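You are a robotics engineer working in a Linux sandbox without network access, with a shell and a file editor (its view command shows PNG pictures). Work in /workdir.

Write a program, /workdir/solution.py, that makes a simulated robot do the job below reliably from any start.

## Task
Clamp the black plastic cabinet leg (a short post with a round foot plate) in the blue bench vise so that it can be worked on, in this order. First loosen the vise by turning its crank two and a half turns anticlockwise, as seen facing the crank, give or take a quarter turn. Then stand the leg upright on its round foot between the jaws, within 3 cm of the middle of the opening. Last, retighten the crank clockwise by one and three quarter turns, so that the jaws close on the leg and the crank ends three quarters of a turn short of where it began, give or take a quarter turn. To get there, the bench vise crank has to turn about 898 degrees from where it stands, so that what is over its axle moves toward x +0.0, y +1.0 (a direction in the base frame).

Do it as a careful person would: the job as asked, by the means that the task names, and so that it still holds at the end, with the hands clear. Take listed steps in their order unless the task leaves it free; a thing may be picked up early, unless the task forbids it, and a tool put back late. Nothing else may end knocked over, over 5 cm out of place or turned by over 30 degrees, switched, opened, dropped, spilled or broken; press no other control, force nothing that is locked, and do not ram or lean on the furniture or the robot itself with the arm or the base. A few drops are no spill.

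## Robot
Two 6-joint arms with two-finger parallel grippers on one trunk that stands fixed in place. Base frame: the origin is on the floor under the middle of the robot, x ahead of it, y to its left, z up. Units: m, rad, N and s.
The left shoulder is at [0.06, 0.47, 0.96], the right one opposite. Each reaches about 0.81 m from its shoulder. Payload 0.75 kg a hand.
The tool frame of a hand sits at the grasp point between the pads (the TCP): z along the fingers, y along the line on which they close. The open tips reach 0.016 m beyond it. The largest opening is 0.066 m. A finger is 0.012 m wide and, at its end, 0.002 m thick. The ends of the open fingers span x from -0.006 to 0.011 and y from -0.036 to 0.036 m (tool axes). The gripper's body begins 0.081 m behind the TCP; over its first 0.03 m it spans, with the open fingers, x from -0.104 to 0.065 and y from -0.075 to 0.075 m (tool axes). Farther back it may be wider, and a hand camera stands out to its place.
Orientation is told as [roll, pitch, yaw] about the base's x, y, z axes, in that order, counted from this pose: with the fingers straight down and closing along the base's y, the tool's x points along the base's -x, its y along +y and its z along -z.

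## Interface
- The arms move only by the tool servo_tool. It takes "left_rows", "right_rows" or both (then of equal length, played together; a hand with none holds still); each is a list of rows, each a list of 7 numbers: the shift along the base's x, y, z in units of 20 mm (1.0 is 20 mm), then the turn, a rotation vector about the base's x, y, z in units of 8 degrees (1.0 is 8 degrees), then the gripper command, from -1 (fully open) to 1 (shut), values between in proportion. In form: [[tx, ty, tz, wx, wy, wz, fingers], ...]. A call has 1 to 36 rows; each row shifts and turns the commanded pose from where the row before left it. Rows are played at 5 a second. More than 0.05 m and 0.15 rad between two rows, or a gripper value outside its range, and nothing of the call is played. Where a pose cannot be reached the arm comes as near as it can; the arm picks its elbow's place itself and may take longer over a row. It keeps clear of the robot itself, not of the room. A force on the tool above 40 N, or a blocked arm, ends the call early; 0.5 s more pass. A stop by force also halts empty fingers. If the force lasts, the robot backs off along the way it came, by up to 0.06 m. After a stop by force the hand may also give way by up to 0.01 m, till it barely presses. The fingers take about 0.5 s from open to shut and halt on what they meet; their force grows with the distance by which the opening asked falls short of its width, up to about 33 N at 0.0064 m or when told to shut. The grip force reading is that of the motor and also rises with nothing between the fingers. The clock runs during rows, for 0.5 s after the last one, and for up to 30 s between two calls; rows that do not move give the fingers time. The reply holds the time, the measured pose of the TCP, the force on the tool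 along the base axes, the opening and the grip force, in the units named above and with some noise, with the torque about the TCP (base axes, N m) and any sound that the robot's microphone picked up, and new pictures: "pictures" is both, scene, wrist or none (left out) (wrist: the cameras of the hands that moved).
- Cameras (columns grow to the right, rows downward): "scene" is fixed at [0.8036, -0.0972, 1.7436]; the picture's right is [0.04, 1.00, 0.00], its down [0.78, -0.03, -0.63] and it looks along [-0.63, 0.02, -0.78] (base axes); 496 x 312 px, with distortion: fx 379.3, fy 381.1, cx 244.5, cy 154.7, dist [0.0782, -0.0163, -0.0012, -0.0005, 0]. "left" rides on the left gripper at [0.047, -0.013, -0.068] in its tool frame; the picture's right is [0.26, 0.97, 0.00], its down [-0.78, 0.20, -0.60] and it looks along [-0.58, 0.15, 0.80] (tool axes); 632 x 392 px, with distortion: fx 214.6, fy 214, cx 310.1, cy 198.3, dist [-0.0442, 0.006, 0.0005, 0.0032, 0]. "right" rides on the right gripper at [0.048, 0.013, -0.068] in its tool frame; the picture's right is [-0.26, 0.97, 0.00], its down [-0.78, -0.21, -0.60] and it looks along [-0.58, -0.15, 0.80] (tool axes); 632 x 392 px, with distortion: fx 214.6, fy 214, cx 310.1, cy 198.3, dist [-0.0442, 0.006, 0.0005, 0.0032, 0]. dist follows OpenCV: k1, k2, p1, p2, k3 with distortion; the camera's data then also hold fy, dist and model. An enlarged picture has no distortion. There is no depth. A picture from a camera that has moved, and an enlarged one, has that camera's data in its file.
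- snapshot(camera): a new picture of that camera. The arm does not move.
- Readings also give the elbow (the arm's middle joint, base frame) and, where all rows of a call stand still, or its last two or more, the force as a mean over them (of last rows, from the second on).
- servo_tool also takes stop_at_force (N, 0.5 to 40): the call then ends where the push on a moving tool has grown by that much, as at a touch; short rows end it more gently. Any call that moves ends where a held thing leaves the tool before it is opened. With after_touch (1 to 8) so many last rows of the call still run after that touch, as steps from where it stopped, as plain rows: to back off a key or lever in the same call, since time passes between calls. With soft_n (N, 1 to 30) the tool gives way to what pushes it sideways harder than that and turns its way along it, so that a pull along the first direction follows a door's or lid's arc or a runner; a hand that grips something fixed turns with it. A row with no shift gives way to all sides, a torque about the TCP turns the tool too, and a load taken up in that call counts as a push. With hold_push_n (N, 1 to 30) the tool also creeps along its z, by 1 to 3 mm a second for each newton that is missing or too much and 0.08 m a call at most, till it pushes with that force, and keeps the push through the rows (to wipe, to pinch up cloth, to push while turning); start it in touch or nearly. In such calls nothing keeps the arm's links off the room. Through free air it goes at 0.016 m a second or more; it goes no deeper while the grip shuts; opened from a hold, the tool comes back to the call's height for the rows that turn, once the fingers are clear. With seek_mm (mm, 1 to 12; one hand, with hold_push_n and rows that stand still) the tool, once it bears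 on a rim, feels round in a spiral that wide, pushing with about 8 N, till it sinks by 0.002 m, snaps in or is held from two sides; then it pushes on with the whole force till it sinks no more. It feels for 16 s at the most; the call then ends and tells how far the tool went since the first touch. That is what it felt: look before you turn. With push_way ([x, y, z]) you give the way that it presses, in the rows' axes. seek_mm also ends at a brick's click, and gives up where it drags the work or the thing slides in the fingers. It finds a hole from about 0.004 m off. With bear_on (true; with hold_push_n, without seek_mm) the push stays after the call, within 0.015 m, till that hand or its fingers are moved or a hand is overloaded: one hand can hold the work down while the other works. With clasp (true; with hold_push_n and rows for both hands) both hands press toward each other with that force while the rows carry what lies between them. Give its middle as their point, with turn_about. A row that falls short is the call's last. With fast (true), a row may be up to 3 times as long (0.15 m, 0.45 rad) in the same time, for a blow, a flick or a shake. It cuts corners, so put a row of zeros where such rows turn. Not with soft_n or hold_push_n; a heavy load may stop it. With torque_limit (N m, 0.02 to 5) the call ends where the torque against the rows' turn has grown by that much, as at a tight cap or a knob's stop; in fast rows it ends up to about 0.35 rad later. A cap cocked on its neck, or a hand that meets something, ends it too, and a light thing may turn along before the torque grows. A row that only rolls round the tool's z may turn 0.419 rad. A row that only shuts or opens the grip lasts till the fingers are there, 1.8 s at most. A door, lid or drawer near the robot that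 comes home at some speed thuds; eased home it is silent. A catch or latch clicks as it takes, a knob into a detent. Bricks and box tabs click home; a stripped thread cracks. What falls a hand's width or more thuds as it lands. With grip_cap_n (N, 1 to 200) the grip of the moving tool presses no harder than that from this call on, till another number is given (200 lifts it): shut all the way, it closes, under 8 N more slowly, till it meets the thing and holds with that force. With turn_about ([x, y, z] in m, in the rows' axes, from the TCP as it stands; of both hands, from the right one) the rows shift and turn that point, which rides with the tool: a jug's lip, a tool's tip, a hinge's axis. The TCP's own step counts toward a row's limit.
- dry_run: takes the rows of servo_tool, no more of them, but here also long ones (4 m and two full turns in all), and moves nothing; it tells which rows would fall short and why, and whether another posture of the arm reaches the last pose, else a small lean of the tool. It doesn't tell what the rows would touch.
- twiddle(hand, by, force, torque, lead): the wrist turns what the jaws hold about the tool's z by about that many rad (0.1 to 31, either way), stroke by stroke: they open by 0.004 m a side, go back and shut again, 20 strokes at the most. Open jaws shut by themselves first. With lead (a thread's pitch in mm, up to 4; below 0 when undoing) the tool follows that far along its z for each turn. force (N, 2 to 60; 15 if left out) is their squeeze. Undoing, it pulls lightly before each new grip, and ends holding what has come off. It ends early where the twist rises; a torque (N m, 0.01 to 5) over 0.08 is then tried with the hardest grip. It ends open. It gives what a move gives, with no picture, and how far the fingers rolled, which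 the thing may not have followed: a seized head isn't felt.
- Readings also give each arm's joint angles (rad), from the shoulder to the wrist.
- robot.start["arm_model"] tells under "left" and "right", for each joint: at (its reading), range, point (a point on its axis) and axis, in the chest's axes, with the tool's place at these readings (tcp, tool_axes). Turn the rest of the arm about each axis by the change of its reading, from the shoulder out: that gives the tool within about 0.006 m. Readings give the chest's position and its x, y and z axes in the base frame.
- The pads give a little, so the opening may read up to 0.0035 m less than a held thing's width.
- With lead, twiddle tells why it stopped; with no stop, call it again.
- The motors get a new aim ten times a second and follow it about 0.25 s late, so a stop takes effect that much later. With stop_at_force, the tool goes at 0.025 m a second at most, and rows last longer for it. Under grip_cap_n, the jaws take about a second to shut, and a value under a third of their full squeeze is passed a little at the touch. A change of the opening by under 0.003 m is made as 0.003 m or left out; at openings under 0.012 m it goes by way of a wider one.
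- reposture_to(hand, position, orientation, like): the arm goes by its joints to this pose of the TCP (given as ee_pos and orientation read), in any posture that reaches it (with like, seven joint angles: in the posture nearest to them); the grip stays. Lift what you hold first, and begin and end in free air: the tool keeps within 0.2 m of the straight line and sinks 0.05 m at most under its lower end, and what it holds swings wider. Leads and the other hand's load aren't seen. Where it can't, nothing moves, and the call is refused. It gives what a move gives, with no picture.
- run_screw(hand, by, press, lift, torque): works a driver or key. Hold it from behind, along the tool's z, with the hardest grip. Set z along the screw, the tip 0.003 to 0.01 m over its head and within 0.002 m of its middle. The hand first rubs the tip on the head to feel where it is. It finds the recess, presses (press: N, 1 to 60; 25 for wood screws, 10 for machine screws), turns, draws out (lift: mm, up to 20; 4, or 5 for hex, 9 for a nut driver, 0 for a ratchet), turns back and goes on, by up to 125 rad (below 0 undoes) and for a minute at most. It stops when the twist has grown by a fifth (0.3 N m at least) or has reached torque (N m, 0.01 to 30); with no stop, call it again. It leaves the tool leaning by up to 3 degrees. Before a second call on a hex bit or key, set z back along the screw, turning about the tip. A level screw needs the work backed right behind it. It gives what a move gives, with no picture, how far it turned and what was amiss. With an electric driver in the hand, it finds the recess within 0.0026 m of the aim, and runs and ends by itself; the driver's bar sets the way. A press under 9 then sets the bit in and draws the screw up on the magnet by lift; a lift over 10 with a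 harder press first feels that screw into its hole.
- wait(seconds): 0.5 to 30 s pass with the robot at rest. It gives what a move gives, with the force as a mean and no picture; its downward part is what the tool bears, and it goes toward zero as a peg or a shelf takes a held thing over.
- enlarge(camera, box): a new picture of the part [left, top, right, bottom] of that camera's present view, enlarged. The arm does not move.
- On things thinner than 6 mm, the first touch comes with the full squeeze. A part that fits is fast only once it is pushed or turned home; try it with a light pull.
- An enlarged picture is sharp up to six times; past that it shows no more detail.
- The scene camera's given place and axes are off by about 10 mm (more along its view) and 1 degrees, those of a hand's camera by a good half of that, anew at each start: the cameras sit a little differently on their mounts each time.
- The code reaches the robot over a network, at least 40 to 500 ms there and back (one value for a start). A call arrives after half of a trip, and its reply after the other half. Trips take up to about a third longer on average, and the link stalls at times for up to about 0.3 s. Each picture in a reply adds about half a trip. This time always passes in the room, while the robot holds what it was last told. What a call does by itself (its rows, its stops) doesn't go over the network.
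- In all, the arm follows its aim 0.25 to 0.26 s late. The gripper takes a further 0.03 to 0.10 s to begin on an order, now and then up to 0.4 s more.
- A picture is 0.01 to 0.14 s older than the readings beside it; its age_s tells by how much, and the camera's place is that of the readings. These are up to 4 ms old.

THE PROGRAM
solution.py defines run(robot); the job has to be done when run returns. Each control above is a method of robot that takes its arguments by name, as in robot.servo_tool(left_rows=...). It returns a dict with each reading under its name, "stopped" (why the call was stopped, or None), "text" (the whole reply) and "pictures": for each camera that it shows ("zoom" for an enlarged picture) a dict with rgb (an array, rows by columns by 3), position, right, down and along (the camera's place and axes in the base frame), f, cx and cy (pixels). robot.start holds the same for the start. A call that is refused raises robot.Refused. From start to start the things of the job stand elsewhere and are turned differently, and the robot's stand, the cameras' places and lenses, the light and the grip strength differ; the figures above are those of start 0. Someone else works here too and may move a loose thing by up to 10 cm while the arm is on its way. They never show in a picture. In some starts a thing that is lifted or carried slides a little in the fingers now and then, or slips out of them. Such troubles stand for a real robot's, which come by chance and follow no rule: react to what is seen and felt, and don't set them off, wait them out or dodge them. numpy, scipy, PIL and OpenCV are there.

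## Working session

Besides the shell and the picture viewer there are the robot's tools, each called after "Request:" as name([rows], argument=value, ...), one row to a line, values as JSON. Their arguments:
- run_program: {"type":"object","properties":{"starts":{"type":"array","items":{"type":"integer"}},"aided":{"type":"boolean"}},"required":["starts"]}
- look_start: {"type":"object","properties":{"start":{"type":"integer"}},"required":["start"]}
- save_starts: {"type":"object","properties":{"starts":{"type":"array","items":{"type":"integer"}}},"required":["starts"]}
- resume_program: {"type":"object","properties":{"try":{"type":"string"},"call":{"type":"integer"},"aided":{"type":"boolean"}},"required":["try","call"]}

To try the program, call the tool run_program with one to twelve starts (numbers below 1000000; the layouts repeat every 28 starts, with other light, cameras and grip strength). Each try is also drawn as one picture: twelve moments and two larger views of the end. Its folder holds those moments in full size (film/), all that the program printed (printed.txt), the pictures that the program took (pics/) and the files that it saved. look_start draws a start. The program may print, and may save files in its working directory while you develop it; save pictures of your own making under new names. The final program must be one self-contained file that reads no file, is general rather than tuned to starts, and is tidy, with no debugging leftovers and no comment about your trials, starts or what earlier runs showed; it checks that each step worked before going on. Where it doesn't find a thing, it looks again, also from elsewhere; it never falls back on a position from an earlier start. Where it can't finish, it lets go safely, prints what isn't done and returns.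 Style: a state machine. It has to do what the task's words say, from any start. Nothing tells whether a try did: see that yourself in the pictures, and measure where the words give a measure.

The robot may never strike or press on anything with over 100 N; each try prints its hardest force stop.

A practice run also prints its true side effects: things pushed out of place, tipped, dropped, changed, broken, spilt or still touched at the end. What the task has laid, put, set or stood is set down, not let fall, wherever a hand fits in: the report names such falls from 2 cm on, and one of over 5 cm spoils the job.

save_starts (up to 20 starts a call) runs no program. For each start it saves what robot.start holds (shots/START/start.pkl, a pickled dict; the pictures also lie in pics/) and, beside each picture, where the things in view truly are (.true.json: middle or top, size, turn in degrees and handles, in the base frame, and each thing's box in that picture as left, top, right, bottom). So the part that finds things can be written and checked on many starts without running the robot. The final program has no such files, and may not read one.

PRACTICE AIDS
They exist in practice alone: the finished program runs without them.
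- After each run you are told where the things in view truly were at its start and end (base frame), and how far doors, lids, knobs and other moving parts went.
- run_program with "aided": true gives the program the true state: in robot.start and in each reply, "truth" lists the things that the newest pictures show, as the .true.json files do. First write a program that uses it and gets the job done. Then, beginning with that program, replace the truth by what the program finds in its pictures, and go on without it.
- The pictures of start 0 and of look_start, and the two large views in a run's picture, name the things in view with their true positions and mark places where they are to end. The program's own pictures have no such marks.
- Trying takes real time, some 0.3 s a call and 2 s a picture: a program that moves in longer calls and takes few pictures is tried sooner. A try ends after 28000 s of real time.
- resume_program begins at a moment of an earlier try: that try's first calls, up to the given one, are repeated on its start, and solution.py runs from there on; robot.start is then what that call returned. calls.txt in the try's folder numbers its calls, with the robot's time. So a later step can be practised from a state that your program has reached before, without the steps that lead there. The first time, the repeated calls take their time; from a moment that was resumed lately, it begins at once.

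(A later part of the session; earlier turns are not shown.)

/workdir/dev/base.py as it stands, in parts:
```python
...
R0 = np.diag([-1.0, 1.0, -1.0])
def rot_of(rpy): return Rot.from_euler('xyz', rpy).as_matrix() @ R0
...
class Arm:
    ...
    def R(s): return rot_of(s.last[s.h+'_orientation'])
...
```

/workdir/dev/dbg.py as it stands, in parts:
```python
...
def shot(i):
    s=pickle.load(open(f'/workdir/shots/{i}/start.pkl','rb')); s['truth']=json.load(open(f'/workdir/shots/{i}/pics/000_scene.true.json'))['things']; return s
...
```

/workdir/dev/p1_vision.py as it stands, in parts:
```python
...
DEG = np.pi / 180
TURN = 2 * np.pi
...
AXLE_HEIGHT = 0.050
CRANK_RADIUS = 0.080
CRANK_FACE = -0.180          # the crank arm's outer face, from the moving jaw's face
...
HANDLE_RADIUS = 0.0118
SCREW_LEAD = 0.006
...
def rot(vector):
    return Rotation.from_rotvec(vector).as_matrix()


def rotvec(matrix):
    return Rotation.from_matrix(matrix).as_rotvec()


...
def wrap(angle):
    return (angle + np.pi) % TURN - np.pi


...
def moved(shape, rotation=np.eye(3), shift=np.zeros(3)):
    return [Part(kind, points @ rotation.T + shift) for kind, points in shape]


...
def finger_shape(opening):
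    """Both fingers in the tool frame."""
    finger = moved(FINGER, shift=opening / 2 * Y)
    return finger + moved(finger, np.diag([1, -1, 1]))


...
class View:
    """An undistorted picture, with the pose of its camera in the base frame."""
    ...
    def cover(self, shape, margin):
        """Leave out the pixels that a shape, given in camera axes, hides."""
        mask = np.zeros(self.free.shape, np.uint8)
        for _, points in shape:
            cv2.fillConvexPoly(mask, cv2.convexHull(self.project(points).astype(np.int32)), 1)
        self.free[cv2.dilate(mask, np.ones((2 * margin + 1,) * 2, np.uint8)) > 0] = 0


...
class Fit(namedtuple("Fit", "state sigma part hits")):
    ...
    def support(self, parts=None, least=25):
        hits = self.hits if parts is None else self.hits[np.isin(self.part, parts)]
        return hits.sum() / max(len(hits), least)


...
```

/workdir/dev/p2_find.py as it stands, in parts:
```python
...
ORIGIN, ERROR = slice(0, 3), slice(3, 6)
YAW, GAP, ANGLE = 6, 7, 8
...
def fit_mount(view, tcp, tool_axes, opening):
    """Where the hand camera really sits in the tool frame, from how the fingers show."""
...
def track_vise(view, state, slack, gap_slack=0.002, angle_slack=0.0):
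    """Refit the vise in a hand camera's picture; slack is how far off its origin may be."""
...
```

```bash
cd /workdir; cat > dev/p3_arm.py <<'EOF'


# -------------------------------------------------------------------------------- the arm

OPEN, SHUT = 0.066, 0.0
ROW_SHIFT, ROW_TURN, MOST_ROWS = 0.02, 8 * DEG, 36
FINGERS_DOWN = np.diag([-1.0, 1.0, -1.0])

Pose = namedtuple("Pose", "place axes")


def leaning(tilt, heading):
    """Tool axes with the fingers leaning from straight down toward a heading."""
    return rot(heading * Z) @ rot(-tilt * Y) @ FINGERS_DOWN


def line(start, end, step=0.03, turn=0.12):
    """The poses after start on the straight way to end."""
    shift, spin = end.place - start.place, rotvec(end.axes @ start.axes.T)
    count = int(max(np.linalg.norm(shift) / step, np.linalg.norm(spin) / turn)) + 1
    return [Pose(start.place + t * shift, rot(t * spin) @ start.axes)
            for t in np.arange(1, count + 1) / count]


class Arm:
    """One arm, with the pose that it was last told (aim) and its latest readings."""

    def __init__(self, robot, side):
        self.robot, self.side, self.reply = robot, side, robot.start
        self.aim, self.asked, self.mount = self.pose, OPEN, None

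    def reading(self, name):
        return np.array(self.reply[f"{self.side}_{name}"])

    @property
    def pose(self):
        turn = Rotation.from_euler("xyz", self.reading("orientation")).as_matrix()
        return Pose(self.reading("ee_pos"), turn @ FINGERS_DOWN)

    @property
    def opening(self):
        return float(self.reading("gripper_width"))

    def rows(self, path):
        grip = 1 - 2 * self.asked / OPEN
        return [np.r_[(b.place - a.place) / ROW_SHIFT, rotvec(b.axes @ a.axes.T) / ROW_TURN, grip].tolist()
                for a, b in zip([self.aim] + path, path)]

    def follow(self, path, **options):
        """Play a list of poses; False if the arm was stopped."""
        for first in range(0, len(path), MOST_ROWS):
            piece = path[first:first + MOST_ROWS]
            self.reply = self.robot.servo_tool(**{f"{self.side}_rows": self.rows(piece)}, **options)
            given_up = self.reply["stopped"] or "commanded pose" in self.reply["text"]
            self.aim = self.pose if given_up else piece[-1]
            if self.reply["stopped"]:
                return False
        return True

    def move(self, pose, step=0.03, **options):
        return self.follow(line(self.aim, pose, step), **options)

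    def grip(self, opening, **options):
        self.asked = opening
        return self.follow([self.aim] * 3, **options)

    def reaches(self, *poses):
        text = self.robot.dry_run(**{f"{self.side}_rows": self.rows(list(poses))})["text"]
        return "fall short" not in text

    def look(self):
        """Stand still and take a picture with the hand camera."""
        self.follow([self.aim] * 2, pictures="wrist")
        return self.view()

    def view(self):
        view, (tcp, axes) = View(self.reply["pictures"][self.side]), self.pose
        view.axes, view.place, view.pivot = axes @ self.mount.axes, tcp + axes @ self.mount.place, tcp
        into_camera = self.mount.axes.T
        view.cover(moved(finger_shape(self.opening), into_camera, -into_camera @ self.mount.place), 3)
        return view
EOF
cat > dev/hook.py <<'EOF'


# ---- DEV ONLY
import pickle as _pk
LOG = []
OUT = []
def tr(rep, name):
    for t in rep.get('truth', []):
        if t['name'] == name: return t
def note(*a):
    s = ' '.join(np.array2string(x, precision=1, suppress_small=True) if isinstance(x, np.ndarray) else f'{x:.2f}' if isinstance(x, float) else str(x) for x in a)
    OUT.append(f'[{len(LOG)-1}] ' + s)
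class Spy:
    def __init__(s, r):
        s._r = r; s.start = r.start; s.Refused = r.Refused; LOG.append(dict(r.start, call='start'))
    def __getattr__(s, n):
        f = getattr(s._r, n)
        def g(**k):
            r = f(**k); LOG.append(dict(r, call=n, args=k))
            if n == 'servo_tool' and (r['stopped'] or 'short' in r['text']):
                note('!!', [l for l in r['text'].split('\n') if 'short' in l or 'stopped' in l])
            return r
        return g
_run = run
def run(robot):
    import traceback
    try:
        _run(Spy(robot))
    except Exception:
        OUT.append(traceback.format_exc()); print(traceback.format_exc()[-600:])
    finally:
        open('out.txt', 'w').write('\n'.join(OUT) + '\n'); _pk.dump(LOG, open('log.pkl', 'wb'))
EOF
cat > dev/x1.py <<'EOF'

CRANK_TILT = 35 * DEG
FORK = 0.031
def handle_pose(vise, angle, swing=0.0, depth=0.0):
    frame = rot(vise[YAW] * Z)
    gap = vise[GAP] + SCREW_LEAD * (angle - vise[ANGLE]) / TURN
    spot = [CRANK_FACE - gap - 0.04, CRANK_RADIUS * np.sin(angle), AXLE_HEIGHT + CRANK_RADIUS * np.cos(angle)]
    axes = frame @ rot(-swing * X) @ leaning(CRANK_TILT, 0)
    return Pose(vise[ORIGIN] + frame @ spot + depth * axes[:, 2], rot(-vise[ERROR]) @ axes)

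def crank(arm, vise, target, tag=''):
    angle = vise[ANGLE]; way = np.sign(target - angle)
    k = int(np.round(angle / (TURN / 4)))
    def rep(what):
        c = tr(arm.reply, 'bench vise crank'); l = tr(arm.reply, 'cabinet leg')
        note(what, 'est', float(np.degrees(angle)), 'true', c and 3378 - c['now'] - 138, 'h-p', c and (np.array(c['handles'][0]) - arm.pose.place) * 1000, 'lag', (arm.pose.place - arm.aim.place) * 1000,
             'F', arm.reading('wrist_force'), 'w', arm.opening * 1000, 'q', np.degrees(arm.reading('joint angles')).round(0), l and (l['centre'], l['tilt']))
    arm.asked = OPEN
    p = handle_pose(vise, angle)
    arm.move(Pose(np.r_[p.place[:2], vise[2] + 0.19], p.axes)); arm.move(p, 0.015); rep('at')
    while way * (target - angle) > 10 * DEG:
        middle = k * TURN / 4
        end = middle + way * 53 * DEG
        if way * (end - target) > -5 * DEG: end = target + way * 5 * DEG
        angles = np.linspace(angle, end, int(abs(end - angle) / (9 * DEG)) + 2)
        if k % 2:
            poses = [handle_pose(vise, a, 0.6 * (a - middle), 0.008) for a in angles]
            arm.move(poses[0]); arm.grip(SHUT); rep('gripped')
            ok = arm.follow(poses[1:], pictures='scene')
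            d = arm.pose.place - 0.008 * poses[-1].axes[:, 2] - vise[ORIGIN] - AXLE_HEIGHT * Z
            angle = end + wrap(np.arctan2(d[1], d[2]) - end)
            rep('side')
            arm.grip(FORK + 0.004)
        else:
            poses = [handle_pose(vise, a, 0, 0.0) for a in angles]
            arm.move(poses[0]); arm.asked = FORK
            ok = arm.follow(poses[1:], pictures='scene')
            across = (arm.pose.place - vise[ORIGIN])[1] * np.cos(middle) - way * (FORK / 2 - HANDLE_RADIUS)
            angle = middle + np.arcsin(np.clip(across / CRANK_RADIUS, -0.9, 0.9))
            rep('fork'); arm.asked = FORK + 0.004
        if not ok: break
        k += int(way)
    arm.grip(0.05); arm.move(Pose(np.r_[arm.aim.place[:2], vise[2] + 0.19], arm.aim.axes), 0.015); rep('off')
    vise[GAP] += SCREW_LEAD * (angle - vise[ANGLE]) / TURN; vise[ANGLE] = angle

def run(robot):
    arm = Arm(robot, 'left')
    arm.mount, sup = fit_mount(View(robot.start['pictures']['left']), *arm.pose, arm.opening)
    O = np.array(tr(robot.start, 'bench vise throat')['top']) + [0.0495, 0, -0.06]
    leg = np.array(tr(robot.start, 'cabinet leg')['centre'])
    vise = np.r_[O, 0, 0, 0, 0, 0.043, -138 * DEG]
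    piv = O + [-0.2135, 0, 0.05]
    def look(p, R, slack, ang=0.0):
        nonlocal vise
        arm.move(Pose(np.array(p), R)); f = track_vise(arm.look(), vise, slack, 0.003, ang); vise = f.state
        note('look', (vise[:3] - O) * 1000, np.degrees(vise[3:6]), 'gap', vise[GAP] * 1000, 'ang', float(np.degrees(vise[ANGLE])), 'sup', float(f.support()))
    look(O + [-0.12, -0.02, 0.28], leaning(10 * DEG, -75 * DEG), 0.02)
    look(piv + [-0.05, 0, 0.14], leaning(15 * DEG, 0), 0.01)
    look(piv + [-0.05, -0.05, 0.13], leaning(35 * DEG, 0), 0.008, 0.1)
    a0 = vise[ANGLE]
    crank(arm, vise, a0 + 898 * DEG)
    arm.asked = OPEN
    look(piv + [-0.06, 0, 0.14], leaning(15 * DEG, 0), 0.01, 0.3)
    look(O + [-0.12, -0.02, 0.28], leaning(10 * DEG, -75 * DEG), 0.01)
EOF
cat dev/p1_vision.py dev/p2_find.py dev/p3_arm.py dev/x1.py dev/hook.py > solution.py; python -c "import solution"
```

```text
(no output)
```

Request:
run_program(starts=[8], aided=true)

```text
start 8: the program ran to its end; ended at 59 s after 32 calls; force stops 0; side effects: none; picture: runs/009_start8/film.png
truly, at the start (base frame, m): bench vise crank middle [0.313, 0.222, 0.899], turned to 3378.0 degrees (shut 0.0, open 4200.0); cabinet leg middle [0.512, 0.078, 0.927], turned -154.0 degrees; bench vise throat top [0.48, 0.25, 0.94], turned -90.0 degrees; bench vise jaw middle [0.456, 0.25, 0.953], slid to 0.0563 (shut 0.0, open 0.07); staple gun lever middle [0.492, -0.325, 1.006], turned to -0.0 degrees (shut 0.0, open 19.0); staple gun middle [0.49, -0.34, 0.932], turned -98.0 degrees
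truly, at the end (base frame, m): bench vise crank middle [0.306, 0.209, 0.923], turned to 2980.0 degrees (shut 0.0, open 4200.0); cabinet leg middle [0.512, 0.078, 0.927], turned -154.0 degrees; bench vise throat top [0.48, 0.25, 0.94], turned -90.0 degrees; bench vise jaw middle [0.449, 0.25, 0.953], slid to 0.0497 (shut 0.0, open 0.07); staple gun lever middle [0.492, -0.325, 1.006], turned to -0.0 degrees (shut 0.0, open 19.0); staple gun middle [0.49, -0.34, 0.932], turned -98.0 degrees
truly, parts that move: bench vise crank turns from 0 (shut) to 4200 (open) degrees: 3378 at the start, 2980 to 3378 on the way, 2980 at the end; bench vise jaw slides from 0 (shut) to 70 (open) mm: 56.3 at the start, 49.7 to 56.3 on the way, 49.7 at the end; staple gun lever turns from 0 (shut) to 19 (open) degrees: -0 at the start, -0 to -0 on the way, -0 at the end
```

```bash
cd /workdir; cat runs/009_start8/out.txt | cut -c1-260
```

```text
[2] look [1.3 1.2 0.1] [ 0.5 -1.7 -0.5] gap 43.22 ang -138.00 sup 0.85
[4] look [-0.1  2.8  1.1] [ 0.9 -1.8 -0.8] gap 42.41 ang -138.00 sup 0.86
[6] look [ 0.9  2.7 -0.6] [ 0.6 -1.6 -1.3] gap 42.63 ang -137.95 sup 0.79
[8] at est -137.95 true -138.00 h-p [-1.2 -3.2 -3.1] lag [-0.6  0.1  4.1] F [ 0.9 -2.3  7.4] w 66.10 q [ 70.   4.   0. 132. -50.  43. 109.] ([0.512, 0.078, 0.927], 0)
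[10] fork est -138.21 true -138.00 h-p [-0.6  0.3 -6.5] lag [-1.   6.9 -3.7] F [-3.4 16.3 -0.9] w 31.40 q [ 71.   4.   0. 131. -48.  45. 107.] ([0.512, 0.078, 0.927], 0)
[12] gripped est -138.21 true -138.00 h-p [-5.8 -8.3  9.8] lag [-0.6  1.7 -2.8] F [-0.1  8.2  0.4] w 18.50 q [ 74.  19.   0. 118. -44.  68.  91.] ([0.512, 0.078, 0.927], 0)
[13] side est -40.48 true -41.10 h-p [-7.5 -0.5  5.6] lag [ 1.8 -3.6 -3.3] F [ 11.9 -22.   -1.7] w 19.30 q [ 62. -21.   0. 138. -40.  28. 104.] ([0.512, 0.078, 0.927], 0)
[16] fork est 45.63 true 43.50 h-p [-2.2 -8.6 10.2] lag [ 0.6 -3.   0.3] F [  5.  -15.6   4. ] w 31.60 q [ 59. -30.   0. 140. -35.  56.  76.] ([0.512, 0.078, 0.927], 0)
[18] gripped est 45.63 true 44.90 h-p [-6.1 -7.6  9.7] lag [-0.2  0.8 -2.2] F [-0.2  4.5 -1.9] w 18.50 q [ 67. -14.   0. 132. -42.  76.  74.] ([0.512, 0.078, 0.927], 0)
[19] !! ['left hand out of reach, approached as far as the arm can: row 11 (row 11: joint 6 at its end (1 is at the shoulder); short by 0.014 m and 0.105 rad)']
[19] side est 128.15 true 123.30 h-p [-11.3   5.3  11.3] lag [ 5.6 14.3 14.8] F [6.7 5.4 3.3] w 18.20 q [  43.  -20.    0.  164. -122.   10.  175.] ([0.512, 0.078, 0.927], 0)
[22] fork est 214.58 true 198.60 h-p [ -1.5  21.4 -36.4] lag [ 0.9 14.8  9.2] F [-2.  11.7 -0.5] w 30.80 q [ 72.   3.   0. 129. -45.  52. 101.] ([0.512, 0.078, 0.927], 0)
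[24] gripped est 214.58 true 196.40 h-p [ -5.9   6.  -12.4] lag [ 0.4 10.1  7.4] F [-0.8  5.7 -0.3] w 23.20 q [ 74.  21.   0. 117. -43.  75.  87.] ([0.512, 0.078, 0.927], 0)
[25] !! ['stopped in row 11 (left hand): the held thing left the tool; the commanded pose is now the measured one']
[25] side est 306.87 true 260.00 h-p [ -6.9 -19.  -52.2] lag [0. 0. 0.] F [-0.3  5.1 -1.6] w 0.00 q [ 69. -11.   0. 128. -39.  48.  96.] ([0.512, 0.078, 0.927], 0)
[28] off est 306.87 true 260.00 h-p [  -8.2  -17.5 -143.4] lag [  1.3  -1.5 -10. ] F [ 2.5 -0.7 -9.5] w 50.10 q [ 69. -16.   0. 113. -31.  65.  83.] ([0.512, 0.078, 0.927], 0)
[30] look [-1.   3.4 -0.5] [ 0.9 -1.4 -0.6] gap 49.07 ang 302.19 sup 0.62
[32] look [1.2 1.8 0.3] [ 0.7 -1.7 -0.3] gap 49.86 ang 302.19 sup 0.89
```

View /workdir/runs/009_start8/film.png

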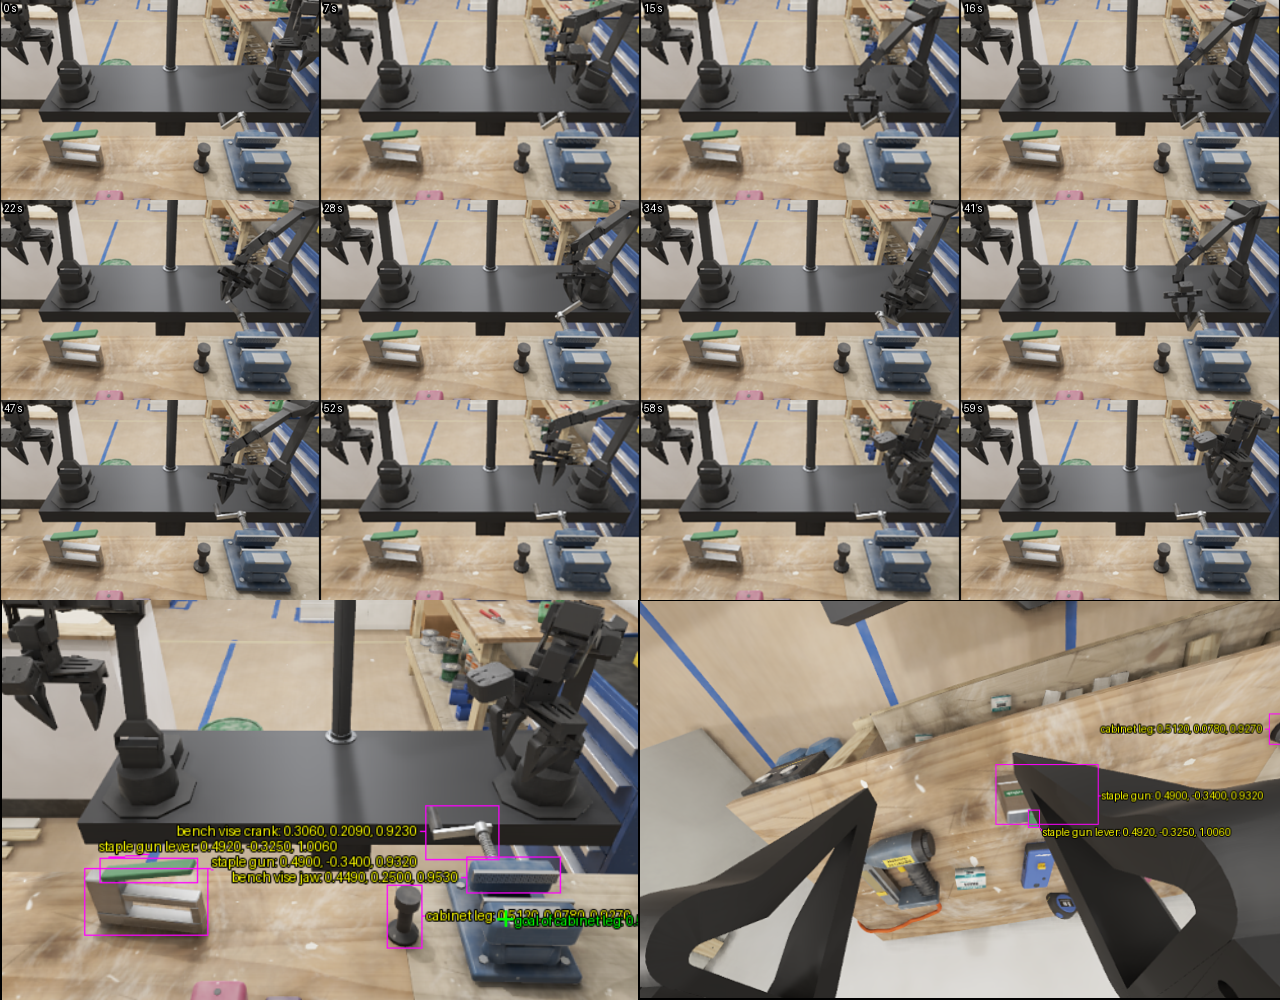

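```bash
cd /workdir; python -c "
import sys; sys.path.insert(0,'dev')
from dbg import *
s=shot(0); m=s['arm_model']; 
import pprint; pprint.pprint(m['left'],width=200,compact=True); print(m.keys())
L=pickle.load(open('runs/009_start8/log.pkl','rb')); print(L[19]['text'][-900:]); print([k for k in L[19] if k not in L[18]]); print(L[19]['stopped'])
for i in range(28):
    s=shot(i); T=tr(s,'bench vise throat')['top']; l=tr(s,'cabinet leg'); print(i,T,l and l['centre'],s['chest position'],s['arm_model']['left']['joints'][0]['point'] if 'joints' in m['left'] else '', s['left_ee_pos'])
"
```

```text
{'at': [0.62116, -0.22969, 0.0, 1.38666, -0.00087, 1.99334, 0.61942],
 'axis': [[0.0, 0.0, -1.0], [0.5819, 0.8132, 0.0], [0.0, 0.0, 0.0], [0.5819, 0.8132, 0.0], [-0.7446, 0.5328, -0.4022], [0.5817, 0.8134, 0.0007], [0.0066, -0.0056, 1.0]],
 'point': [[0.06, 0.47, -0.048], [0.06, 0.47, 0.0], [0.06, 0.47, 0.0], [0.0516, 0.476, 0.3057], [0.2005, 0.3695, 0.3861], [0.275, 0.3162, 0.4263], [0.2743, 0.3168, 0.3216]],
 'range': [[-3.05433, 3.05433], [-1.81514, 1.22173], [0.0, 0.0], [0.03491, 3.10669], [-3.05433, 3.05433], [-1.8326, 2.19911], [-3.05433, 3.05433]],
 'slides': [False, False, False, False, False, False, False],
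 'tcp': [0.2737, 0.3173, 0.2266],
 'tool_axes': [[-1.0, 0.0006, 0.0058], [0.0006, 1.0, 0.0056], [-0.0058, 0.0056, -1.0]]}
dict_keys(['left', 'right'])
747]
left_orientation: [-0.562, -0.522, 0.373]
left_wrist_force: [6.7, 5.4, 3.3]
left_torque: [-0.14, 0.05, 0.23]
left_gripper_width: 0.0182
left_finger_force: 32.6
left_joint angles: [0.752, -0.351, 0.0, 2.854, -2.135, 0.178, 3.056]
left_elbow: [0.0248, 0.5019, 1.262]
left hand out of reach, approached as far as the arm can: row 11 (row 11: joint 6 at its end (1 is at the shoulder); short by 0.014 m and 0.105 rad)
right_ee_pos: [0.3005, -0.47, 1.1579]
right_orientation: [0.0, 0.009, 0.003]
right_wrist_force: [-0.3, -0.4, 0.1]
right_torque: [0.01, -0.01, 0.0]
right_gripper_width: 0.0661
right_finger_force: 0.1
right_joint angles: [0.0, -0.335, 0.0, 1.583, 0.0, 1.902, -0.003]
right_elbow: [0.0179, -0.47, 1.2628]
left joints allow a turn about the tool's z of: [3.491, 0.0]
chest position: [0.0005, 0.0002, 0.9599]
chest axes: [[1.0, 0.0, -0.0002], [0.0, 1.0, -0.0003], [0.0002, 0.0003, 1.0]]
['left hand out of reach, approached as far as the arm can']
None
0 [0.43, 0.2, 0.94] [0.425, 0.066, 0.927] [0.0001, -0.0002, 0.96]  [0.2737, 0.3173, 1.1867]
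1 [0.43, 0.25, 0.94] [0.451, 0.033, 0.927] [0.0001, 0.0001, 0.9601]  [0.2871, 0.3047, 1.1899]
2 [0.48, 0.3, 0.94] [0.501, 0.109, 0.927] [-0.0, 0.0, 0.9601]  [0.362, 0.3886, 1.1164]
3 [0.53, 0.2, 0.94] [0.55, -0.028, 0.927] [-0.0001, -0.0001, 0.96]  [0.3086, 0.2828, 1.1164]
4 [0.43, 0.2, 0.94] [0.468, -0.032, 0.927] [0.0002, -0.0001, 0.9601]  [0.3416, 0.3583, 1.1164]
5 [0.53, 0.2, 0.94] [0.55, -0.036, 0.927] [-0.0, -0.0001, 0.9601]  [0.2856, 0.3065, 1.1829]
6 [0.38, 0.25, 0.94] [0.372, 0.054, 0.927] [0.0001, 0.0, 0.96]  [0.2946, 0.3619, 1.149]
7 [0.48, 0.3, 0.94] [0.483, 0.073, 0.927] [0.0, 0.0002, 0.96]  [0.3342, 0.3878, 1.117]
8 [0.48, 0.25, 0.94] [0.512, 0.078, 0.927] [0.0003, -0.0, 0.9599]  [0.2733, 0.3856, 1.1169]
9 [0.48, 0.25, 0.94] [0.515, 0.095, 0.927] [-0.0002, -0.0, 0.9601]  [0.3222, 0.3441, 1.1407]
10 [0.53, 0.25, 0.94] [0.534, 0.067, 0.927] [0.0, 0.0001, 0.9601]  [0.3421, 0.4092, 1.1402]
11 [0.53, 0.25, 0.94] [0.567, 0.031, 0.927] [-0.0, -0.0001, 0.9599]  [0.2808, 0.4154, 1.1901]
12 [0.48, 0.25, 0.94] [0.483, 0.106, 0.927] [-0.0002, -0.0001, 0.9601]  [0.3495, 0.4837, 1.1532]
13 [0.53, 0.25, 0.94] [0.524, 0.059, 0.927] [0.0001, 0.0, 0.9599]  [0.308, 0.4027, 1.1559]
14 [0.48, 0.25, 0.94] [0.505, 0.051, 0.927] [-0.0, 0.0001, 0.9599]  [0.2539, 0.3329, 1.1908]
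15 [0.53, 0.25, 0.94] [0.526, 0.036, 0.927] [-0.0001, 0.0001, 0.9599]  [0.2841, 0.3707, 1.1168]
16 [0.43, 0.25, 0.94] [0.455, 0.031, 0.927] [-0.0001, 0.0001, 0.9599]  [0.3184, 0.4083, 1.1495]
17 [0.53, 0.2, 0.94] [0.525, -0.064, 0.927] [0.0, -0.0, 0.9599]  [0.3366, 0.3748, 1.1164]
18 [0.53, 0.2, 0.94] [0.561, -0.023, 0.927] [-0.0, 0.0001, 0.9601]  [0.2884, 0.3034, 1.1725]
19 [0.48, 0.2, 0.94] [0.485, 0.067, 0.927] [0.0, -0.0, 0.9599]  [0.3069, 0.4703, 1.1172]
20 [0.48, 0.2, 0.94] [0.475, -0.042, 0.927] [0.0002, -0.0001, 0.9601]  [0.3292, 0.3216, 1.1168]
21 [0.48, 0.25, 0.94] [0.472, 0.037, 0.927] [0.0001, 0.0, 0.9599]  [0.2965, 0.4432, 1.117]
22 [0.48, 0.2, 0.94] [0.507, -0.033, 0.927] [0.0, 0.0, 0.96]  [0.3505, 0.3935, 1.117]
23 [0.53, 0.25, 0.94] [0.563, 0.036, 0.927] [-0.0, 0.0, 0.96]  [0.3135, 0.3694, 1.1168]
24 [0.48, 0.25, 0.94] [0.484, 0.133, 0.927] [-0.0001, 0.0, 0.9602]  [0.3582, 0.374, 1.1382]
25 [0.43, 0.25, 0.94] [0.453, 0.003, 0.927] [-0.0, 0.0001, 0.9598]  [0.3017, 0.4498, 1.1713]
26 [0.53, 0.2, 0.94] [0.548, -0.058, 0.927] [0.0001, -0.0001, 0.9601]  [0.2879, 0.3042, 1.1856]
27 [0.48, 0.25, 0.94] [0.48, 0.139, 0.927] [-0.0, -0.0001, 0.9599]  [0.3075, 0.3839, 1.1666]
```

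```bash
cd /workdir; cat > dev/ik.py <<'EOF'
from dbg import *
from scipy.spatial.transform import Rotation as Rot
from base import R0
rv=lambda v: Rot.from_rotvec(v).as_matrix()
X,Y,Z=np.eye(3); D=np.pi/180
S=np.array([0.06,0.47,0.96])
def ik(p,R):
    w=p-0.2*R[:,2]-S; h=np.arctan2(w[1],w[0]); r=np.hypot(w[0],w[1]); d=np.linalg.norm(w)
    a,b=0.306,0.30
    if d>a+b: return np.full(6,np.nan)
    e=np.arccos((d*d-a*a-b*b)/(2*a*b)); up=np.arctan2(r,w[2])-np.arctan2(b*np.sin(e),a+b*np.cos(e))
    q2=up-0.196; q4=up+e-q2
    F=rv(h*Z)@rv((up+e)*Y)   # z along forearm
    M=F.T@R; z=M[:,2]
    q6=np.arccos(z[2]); q5=-np.arctan2(z[1],z[0])
    N=(rv(-q5*Z)@rv(q6*Y)).T@M; q7=-np.arctan2(N[1,0],N[0,0])
    return np.degrees([-h,q2,q4,q5,q6,q7])
def lean(t,h): return rv(h*D*Z)@rv(-t*D*Y)@R0
if __name__=='__main__':
    s=shot(0); from base import rot_of
    print(ik(np.array(s['left_ee_pos']),rot_of(s['left_orientation'])),np.degrees(s['left_joint angles']))
    L=pickle.load(open('runs/009_start8/log.pkl','rb'))
    for k in (13,19): s=L[k]; print(ik(np.array(s['left_ee_pos']),rot_of(s['left_orientation'])).round(),np.degrees(s['left_joint angles']).round())
    for T in [(0.38,0.25),(0.43,0.2),(0.43,0.25),(0.48,0.3),(0.53,0.2)]:
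      print(T)
      for tilt in (20,35,50):
        for sw in (-30,-15,0,15,30):
            Q=np.array([ik(np.array([T[0]-0.164-0.05-dx,T[1]+0.08*np.sin(a),0.93+0.08*np.cos(a)]),rv(-sw*D*X)@lean(tilt,0)) for a in np.arange(0,360,10)*D for dx in (0,0.015)])
            print('  ',tilt,sw,Q.min(0).round(),Q.max(0).round())
EOF
python dev/ik.py
```

```text
[ 35.59821884 -13.20116949  79.44030427  -0.07253875 114.16054711  35.56804374] [ 35.58067908 -13.17802929   0.          79.41195041   0.         114.19048857  35.5233833 ]
[ 62. -22. 138. -40.  28. 104.] [ 62. -21.   0. 138. -40.  28. 104.]
[  43.  -20.  164. -122.   10.  175.] [  43.  -20.    0.  164. -122.   10.  175.]
(0.38, 0.25)
   20 -30 [ 81. -16. 103. -26.  69.  80.] [ 87.  17. 140. -22. 100.  95.]
   20 -15 [ 79. -27. 111. -27.  56.  82.] [ 86.   8. 147. -21.  89. 100.]
   20 0 [ 75. -39. 120. -31.  41.  82.] [ 86.  -1. 154. -20.  78. 107.]
   20 15 [ 68. -51. 129. -42.  25.  77.] [ 85.  -8. 162. -16.  66. 121.]
   20 30 [ 51. -65. 139. -95.   9.  55.] [ 84. -12. 171.   3.  54. 170.]
   35 -30 [ 91. -16. 108. -37.  69.  87.] [ 96.  18. 144. -32.  99. 108.]
   35 -15 [ 91. -26. 115. -41.  59.  94.] [ 97.  10. 150. -33.  90. 119.]
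   35 0 [ 92. -37. 123. -50.  48. 101.] [100.   3. 157. -35.  81. 133.]
   35 15 [ 92. -48. 132. -67.  39. 110.] [104.  -3. 165. -39.  74. 156.]
   35 30 [  92.  -60.  141.  -95.   36. -179.] [112.  -5. 173. -44.  70. 179.]
   50 -30 [ 97. -14. 113. -47.  72.  94.] [107.  21. 148. -40.  99. 122.]
   50 -15 [ 98. -23. 119. -53.  65. 105.] [110.  15. 154. -42.  93. 136.]
   50 0 [ 99. -31. 126. -61.  59. 116.] [114.  10. 159. -45.  87. 153.]
   50 15 [100. -38. 133. -72.  55. 129.] [120.   7. 165. -49.  84. 175.]
   50 30 [ 101.  -45.  140.  -86.   55. -180.] [129.   7. 171. -54.  85. 179.]
(0.43, 0.2)
   20 -30 [ 73.  -5.  88. -29.  71.  73.] [ 81.  26. 128. -24. 100.  88.]
   20 -15 [ 70. -15.  98. -29.  56.  75.] [ 80.  17. 136. -23.  87.  92.]
   20 0 [ 65. -24. 108. -30.  40.  75.] [ 78.   9. 144. -20.  73.  97.]
   20 15 [ 58. -34. 119. -38.  22.  69.] [ 76.   2. 152. -13.  58. 108.]
   20 30 [  48.  -42.  129. -116.    2. -178.] [ 74.  -2. 161.  10.  42. 178.]
   35 -30 [ 81.  -6.  95. -42.  69.  79.] [ 87.  25. 134. -37.  96. 101.]
   35 -15 [ 80. -15. 104. -45.  57.  86.] [ 86.  17. 141. -36.  84. 110.]
   35 0 [ 78. -25. 113. -54.  44.  93.] [ 86.  10. 148. -37.  72. 125.]
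   35 15 [ 74. -34. 122. -73.  33. 100.] [ 85.   5. 156. -38.  60. 148.]
   35 30 [  69.  -42.  132. -110.   24. -179.] [ 84.   3. 164. -42.  46. 179.]
   50 -30 [ 89.  -6. 102. -54.  71.  87.] [ 93.  26. 140. -49.  93. 114.]
   50 -15 [ 89. -13. 109. -60.  63.  98.] [ 93.  20. 145. -50.  85. 128.]
   50 0 [ 89. -21. 117. -69.  55. 109.] [ 94.  15. 151. -52.  76. 146.]
   50 15 [ 89. -28. 124. -83.  50. 123.] [ 94.  12. 158. -57.  68. 169.]
   50 30 [  89.  -34.  132. -101.   49. -178.] [ 96.  11. 164. -65.  61. 178.]
(0.43, 0.25)
   20 -30 [ 69. -14. 101. -31.  67.  71.] [ 80.  18. 138. -25.  97.  89.]
   20 -15 [ 65. -24. 109. -30.  53.  71.] [ 78.   9. 145. -23.  85.  92.]
   20 0 [ 58. -35. 118. -31.  37.  67.] [ 76.   1. 152. -19.  73.  96.]
   20 15 [ 46. -45. 127. -38.  19.  53.] [ 74.  -6. 160.  -6.  59. 104.]
   20 30 [  28.  -53.  137. -167.    0. -178.] [ 71.  -9. 167. 155.  47. 173.]
   35 -30 [ 79. -16. 108. -44.  66.  80.] [ 86.  18. 144. -37.  94. 103.]
   35 -15 [ 77. -26. 115. -48.  54.  85.] [ 86.  10. 150. -36.  84. 113.]
   35 0 [ 74. -36. 123. -57.  42.  89.] [ 85.   3. 157. -37.  73. 127.]
   35 15 [ 67. -47. 132. -77.  31.  91.] [ 84.  -2. 164. -35.  61. 151.]
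   35 30 [  55.  -58.  140. -118.   18. -178.] [ 83.  -5. 172. -27.  48. 176.]
   50 -30 [ 89. -15. 115. -56.  68.  89.] [ 93.  20. 149. -48.  92. 119.]
   50 -15 [ 89. -24. 121. -62.  60.  98.] [ 94.  14. 155. -49.  85. 133.]
   50 0 [ 89. -32. 127. -72.  54. 108.] [ 95.   9. 160. -52.  78. 151.]
   50 15 [ 89. -41. 134. -87.  50. 119.] [ 97.   6. 167. -55.  71. 174.]
   50 30 [  88.  -49.  141. -106.   49. -177.] [ 99.   6. 173. -61.  66. 179.]
(0.48, 0.3)
   20 -30 [ 53. -19. 109. -38.  60.  60.] [ 70.  13. 143. -29.  91.  83.]
   20 -15 [ 45. -28. 115. -35.  46.  54.] [ 68.   5. 148. -25.  80.  83.]
   20 0 [ 33. -37. 123. -31.  31.  41.] [ 64.  -3. 154. -14.  68.  82.]
   20 15 [ 17. -42. 130. -22.  14.  12.] [ 59.  -9. 159.  13.  57.  76.]
   20 30 [ -2. -45. 138.   3.   6. -53.] [ 52. -11. 164.  97.  55.  54.]
   35 -30 [ 62. -23. 117. -54.  58.  70.] [ 77.  13. 151. -41.  87. 100.]
   35 -15 [ 55. -33. 123. -58.  46.  70.] [ 75.   5. 156. -39.  76. 108.]
   35 0 [ 45. -43. 130. -67.  31.  64.] [ 73.  -2. 161. -33.  65. 121.]
   35 15 [ 28. -51. 137. -97.  12.  39.] [ 70.  -8. 167.  -9.  51. 149.]
   35 30 [   5.  -56.  145. -173.   10. -176.] [ 66.  -9. 173. 176.  37. 177.]
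   50 -30 [ 71. -25. 125. -70.  61.  82.] [ 83.  15. 158. -54.  85. 120.]
   50 -15 [ 67. -35. 130. -78.  53.  87.] [ 82.   9. 163. -54.  76. 134.]
   50 0 [ 60. -45. 136. -91.  43.  92.] [ 81.   4. 168. -54.  67. 153.]
   50 15 [  47.  -55.  142. -114.   28.   92.] [ 80.   1. 173. -52.  57. 179.]
   50 30 [  26.  -63.  149. -153.    4. -179.] [ 78.   3. 179. -20.  51. 177.]
(0.53, 0.2)
   20 -30 [ 57.   2.  79. -35.  68.  60.] [ 69.  31. 120. -29.  96.  76.]
   20 -15 [ 52.  -6.  89. -32.  53.  60.] [ 67.  22. 127. -25.  82.  78.]
   20 0 [ 45. -14.  99. -28.  36.  55.] [ 64.  15. 134. -17.  68.  79.]
   20 15 [ 37. -20. 110. -22.  18.  40.] [ 60.   9. 141.  -1.  52.  77.]
   20 30 [ 27. -25. 120.  -4.   3. -38.] [ 56.   6. 148.  89.  38.  64.]
   35 -30 [ 63.  -2.  89. -51.  63.  68.] [ 74.  28. 128. -42.  88.  91.]
   35 -15 [ 59. -10.  98. -53.  50.  73.] [ 72.  21. 135. -39.  76.  99.]
   35 0 [ 53. -17. 107. -60.  35.  75.] [ 70.  14. 141. -36.  62. 112.]
   35 15 [ 46. -24. 116. -82.  19.  74.] [ 68.   9. 148. -30.  47. 138.]
   35 30 [  37.  -29.  125. -154.    3. -178.] [ 65.   8. 155.  -9.  30. 179.]
   50 -30 [ 68.  -4.  99. -68.  63.  78.] [ 78.  28. 137. -56.  83. 108.]
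   50 -15 [ 65. -11. 106. -74.  53.  87.] [ 77.  22. 142. -55.  73. 122.]
   50 0 [ 62. -17. 113. -86.  43.  98.] [ 76.  17. 148. -56.  62. 141.]
   50 15 [  57.  -23.  121. -106.   33.  110.] [ 75.  14. 154. -61.  50. 167.]
   50 30 [  51.  -27.  128. -133.   24. -178.] [ 73.  13. 159. -70.  43. 178.]
```

```bash
cd /workdir; python - <<'EOF'
s=open('dev/p3_arm.py').read()
s=s.replace('''or "commanded pose" in self.reply["text"]''','''or "out of reach" in self.reply["text"]''')
open('dev/p3_arm.py','w').write(s)
EOF
cat > dev/x1.py <<'EOF'

CRANK_TILT = 35 * DEG
FORK = 0.031
def handle_pose(vise, angle, depth=0.0):
    frame = rot(vise[YAW] * Z)
    gap = vise[GAP] + SCREW_LEAD * (angle - vise[ANGLE]) / TURN
    spot = [CRANK_FACE - gap - 0.04, CRANK_RADIUS * np.sin(angle), AXLE_HEIGHT + CRANK_RADIUS * np.cos(angle)]
    axes = frame @ leaning(CRANK_TILT, 0)
    return Pose(vise[ORIGIN] + frame @ spot + depth * axes[:, 2], rot(-vise[ERROR]) @ axes)

def crank(arm, vise, target, piece=100*DEG):
    angle = vise[ANGLE]; way = np.sign(target - angle)
    k = int(np.round(angle / (TURN / 4) + way * 0.1))
    def rep(what):
        c = tr(arm.reply, 'bench vise crank'); l = tr(arm.reply, 'cabinet leg'); j = tr(arm.reply, 'bench vise jaw')
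        note(what, 'est', round(np.degrees(angle)), 'true', c and round(3378 - c['now'] - 138), 'h-p', c and ((np.array(c['handles'][0]) - arm.pose.place) * 1000).round(), 'lag', ((arm.pose.place - arm.aim.place) * 1000).round(),
             'F', arm.reading('wrist_force').round(), 'w', arm.opening * 1000, l and (l['centre'], l['tilt']), j and j['now'])
    arm.asked = OPEN
    p = handle_pose(vise, angle)
    arm.move(Pose(np.r_[p.place[:2], vise[2] + 0.19], p.axes)); arm.move(p, 0.015, pictures='scene'); rep('at')
    while way * (target - angle) > 10 * DEG:
        middle = k * TURN / 4
        end = middle + way * (45 if k % 2 else 57) * DEG
        if way * (end - target) > -5 * DEG: end = target + way * 5 * DEG
        angles = np.linspace(angle, end, int(abs(end - angle) / (9 * DEG)) + 2)
        if k % 2:
            down = way * np.sin(middle) > 0
            depths = np.linspace(*((0.0, 0.012) if down else (0.014, 0.008)), len(angles))
            poses = [handle_pose(vise, a, d) for a, d in zip(angles, depths)]
            arm.move(poses[0]); arm.grip(SHUT); rep('grip')
            ok = arm.follow(poses[1:]); slack = 0
        else:
            poses = [handle_pose(vise, a, 0.002) for a in angles]
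            arm.move(poses[0]); arm.asked = FORK
            ok = arm.follow(poses[1:]); slack = FORK / 2 - HANDLE_RADIUS
        upright = np.round(end / np.pi) * np.pi
        across = (arm.pose.place - vise[ORIGIN])[1] * np.cos(upright) - way * slack
        angle = upright + np.arcsin(np.clip(across / CRANK_RADIUS, -0.95, 0.95))
        rep('side' if k % 2 else 'fork')
        if not ok or end == target + way * 5 * DEG: break
        if k % 2: arm.grip(FORK + 0.004)
        else: arm.asked = FORK + 0.004
        k += int(way)
    arm.grip(0.05); arm.move(Pose(np.r_[arm.aim.place[:2], vise[2] + 0.19], arm.aim.axes), 0.015); rep('off')
    vise[GAP] += SCREW_LEAD * (angle - vise[ANGLE]) / TURN; vise[ANGLE] = angle

def run(robot):
    arm = Arm(robot, 'left')
    arm.mount, sup = fit_mount(View(robot.start['pictures']['left']), *arm.pose, arm.opening)
    O = np.array(tr(robot.start, 'bench vise throat')['top']) + [0.0495, 0, -0.06]
    leg = np.array(tr(robot.start, 'cabinet leg')['centre'])
    vise = np.r_[O, 0, 0, 0, 0, 0.043, -138 * DEG]
    piv = O + [-0.2135, 0, 0.05]
    def look(p, R, slack, ang=0.0):
        nonlocal vise
        arm.move(Pose(np.array(p), R)); f = track_vise(arm.look(), vise, slack, 0.003, ang); vise = f.state
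        note('look', (vise[:3] - O) * 1000, np.degrees(vise[3:6]), 'gap', vise[GAP] * 1000, 'ang', float(np.degrees(vise[ANGLE])), 'sup', float(f.support()))
    look(O + [-0.12, -0.02, 0.28], leaning(10 * DEG, -75 * DEG), 0.02)
    look(piv + [-0.05, 0, 0.14], leaning(15 * DEG, 0), 0.01)
    look(piv + [-0.05, -0.05, 0.13], leaning(35 * DEG, 0), 0.008, 0.1)
    a0 = vise[ANGLE]
    crank(arm, vise, a0 + 898 * DEG)
    arm.asked = OPEN
    look(piv + [-0.06, 0, 0.14], leaning(15 * DEG, 0), 0.01, 0.3)
    at_crank = vise.copy()
    look(O + [-0.12, -0.02, 0.28], leaning(10 * DEG, -75 * DEG), 0.01)
    def lrep(what):
        l = tr(arm.reply, 'cabinet leg'); note(what, l and (l['centre'], l['tilt']), 'p', arm.pose.place * 1000, 'lag', (arm.pose.place - arm.aim.place) * 1000, 'F', arm.reading('wrist_force'), 'w', arm.opening * 1000); return l and np.array(l['centre'])
    head = np.r_[leg[:2], 0.965] + vise[:3] - O
    R = rot(-vise[ERROR]) @ leaning(25 * DEG, np.arctan2(head[1] - 0.47, head[0] - 0.06))
    arm.move(Pose(head - 0.12 * R[:, 2], R)); arm.look(); arm.move(Pose(head - 0.05 * R[:, 2], R)); arm.look(); arm.move(Pose(head, R), 0.01); arm.look(); lrep('at leg')
    arm.grip(SHUT); arm.look(); lrep('held')
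    arm.move(Pose(head + 0.14 * Z, R), 0.015); arm.look(); lrep('lifted')
    goal = O + [-vise[GAP] / 2, 0, 0]
    R = rot(-vise[ERROR]) @ leaning(25 * DEG, -90 * DEG)
    arm.move(Pose(np.r_[goal[:2], arm.aim.place[2]], R), 0.02); arm.look()
    for i in range(9):
        c = lrep('over'); d = goal - c; d[2] = -0.012 if i > 1 else 0
        if c[2] < 0.94 + 0.0475 + 0.012: d[2] = 0.94 + 0.047 - c[2] - 0.002
        arm.move(Pose(arm.aim.place + d, R), 0.005); arm.look()
    lrep('down'); arm.grip(OPEN); arm.look(); lrep('open')
    arm.move(Pose(arm.aim.place - 0.1 * R[:, 2], R), 0.015); arm.look(); lrep('away')
    vise = at_crank
    look(piv + [-0.06, 0, 0.16], leaning(15 * DEG, 0), 0.01, 0.3)
    crank(arm, vise, a0 + 270 * DEG)
    arm.asked = OPEN
    look(piv + [-0.06, 0, 0.14], leaning(15 * DEG, 0), 0.01, 0.3)
    look(O + [-0.12, -0.02, 0.28], leaning(10 * DEG, -75 * DEG), 0.01); lrep('end')
EOF
cat dev/p1_vision.py dev/p2_find.py dev/p3_arm.py dev/x1.py dev/hook.py > solution.py; python -c "import solution"
```

```text
(no output)
```

Request:
run_program(starts=[8], aided=true)

```text
start 8: the program ran to its end; ended at 175 s after 108 calls; force stops 0; side effects: none; picture: runs/010_start8/film.png
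truly, at the start (base frame, m): bench vise crank middle [0.313, 0.222, 0.899], turned to 3378.0 degrees (shut 0.0, open 4200.0); cabinet leg middle [0.512, 0.078, 0.927], turned -154.0 degrees; bench vise throat top [0.48, 0.25, 0.94], turned -90.0 degrees; bench vise jaw middle [0.456, 0.25, 0.953], slid to 0.0563 (shut 0.0, open 0.07); staple gun lever middle [0.492, -0.325, 1.006], turned to -0.0 degrees (shut 0.0, open 19.0); staple gun middle [0.49, -0.34, 0.932], turned -98.0 degrees
truly, at the end (base frame, m): bench vise crank middle [0.308, 0.278, 0.899], turned to 3102.9 degrees (shut 0.0, open 4200.0); cabinet leg middle [0.506, 0.248, 0.987], turned 157.0 degrees; bench vise throat top [0.48, 0.25, 0.94], turned -90.0 degrees; bench vise jaw middle [0.451, 0.25, 0.953], slid to 0.0517 (shut 0.0, open 0.07); staple gun lever middle [0.492, -0.325, 1.006], turned to -0.0 degrees (shut 0.0, open 19.0); staple gun middle [0.49, -0.34, 0.932], turned -98.0 degrees
truly, parts that move: bench vise crank turns from 0 (shut) to 4200 (open) degrees: 3378 at the start, 2483 to 3378 on the way, 3102.9 at the end; bench vise jaw slides from 0 (shut) to 70 (open) mm: 56.3 at the start, 41.4 to 56.3 on the way, 51.7 at the end; staple gun lever turns from 0 (shut) to 19 (open) degrees: -0 at the start, -0 to -0 on the way, -0 at the end; hinge borer feed lever turns from 0 (shut) to 60 (open) degrees: -0 at the start, -0 to -0 on the way, -0 at the end; laser measure switch slides from 0 (shut) to 14 (open) mm: 0 at the start, 0 to 0 on the way, 0 at the end; laser measure measure key slides from 0 (shut) to 3 (open) mm: -0 at the start, -0 to -0 on the way, -0 at the end; line laser switch slides from 0 (shut) to 14 (open) mm: -0 at the start, -0 to -0 on the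 way, -0 at the end
```

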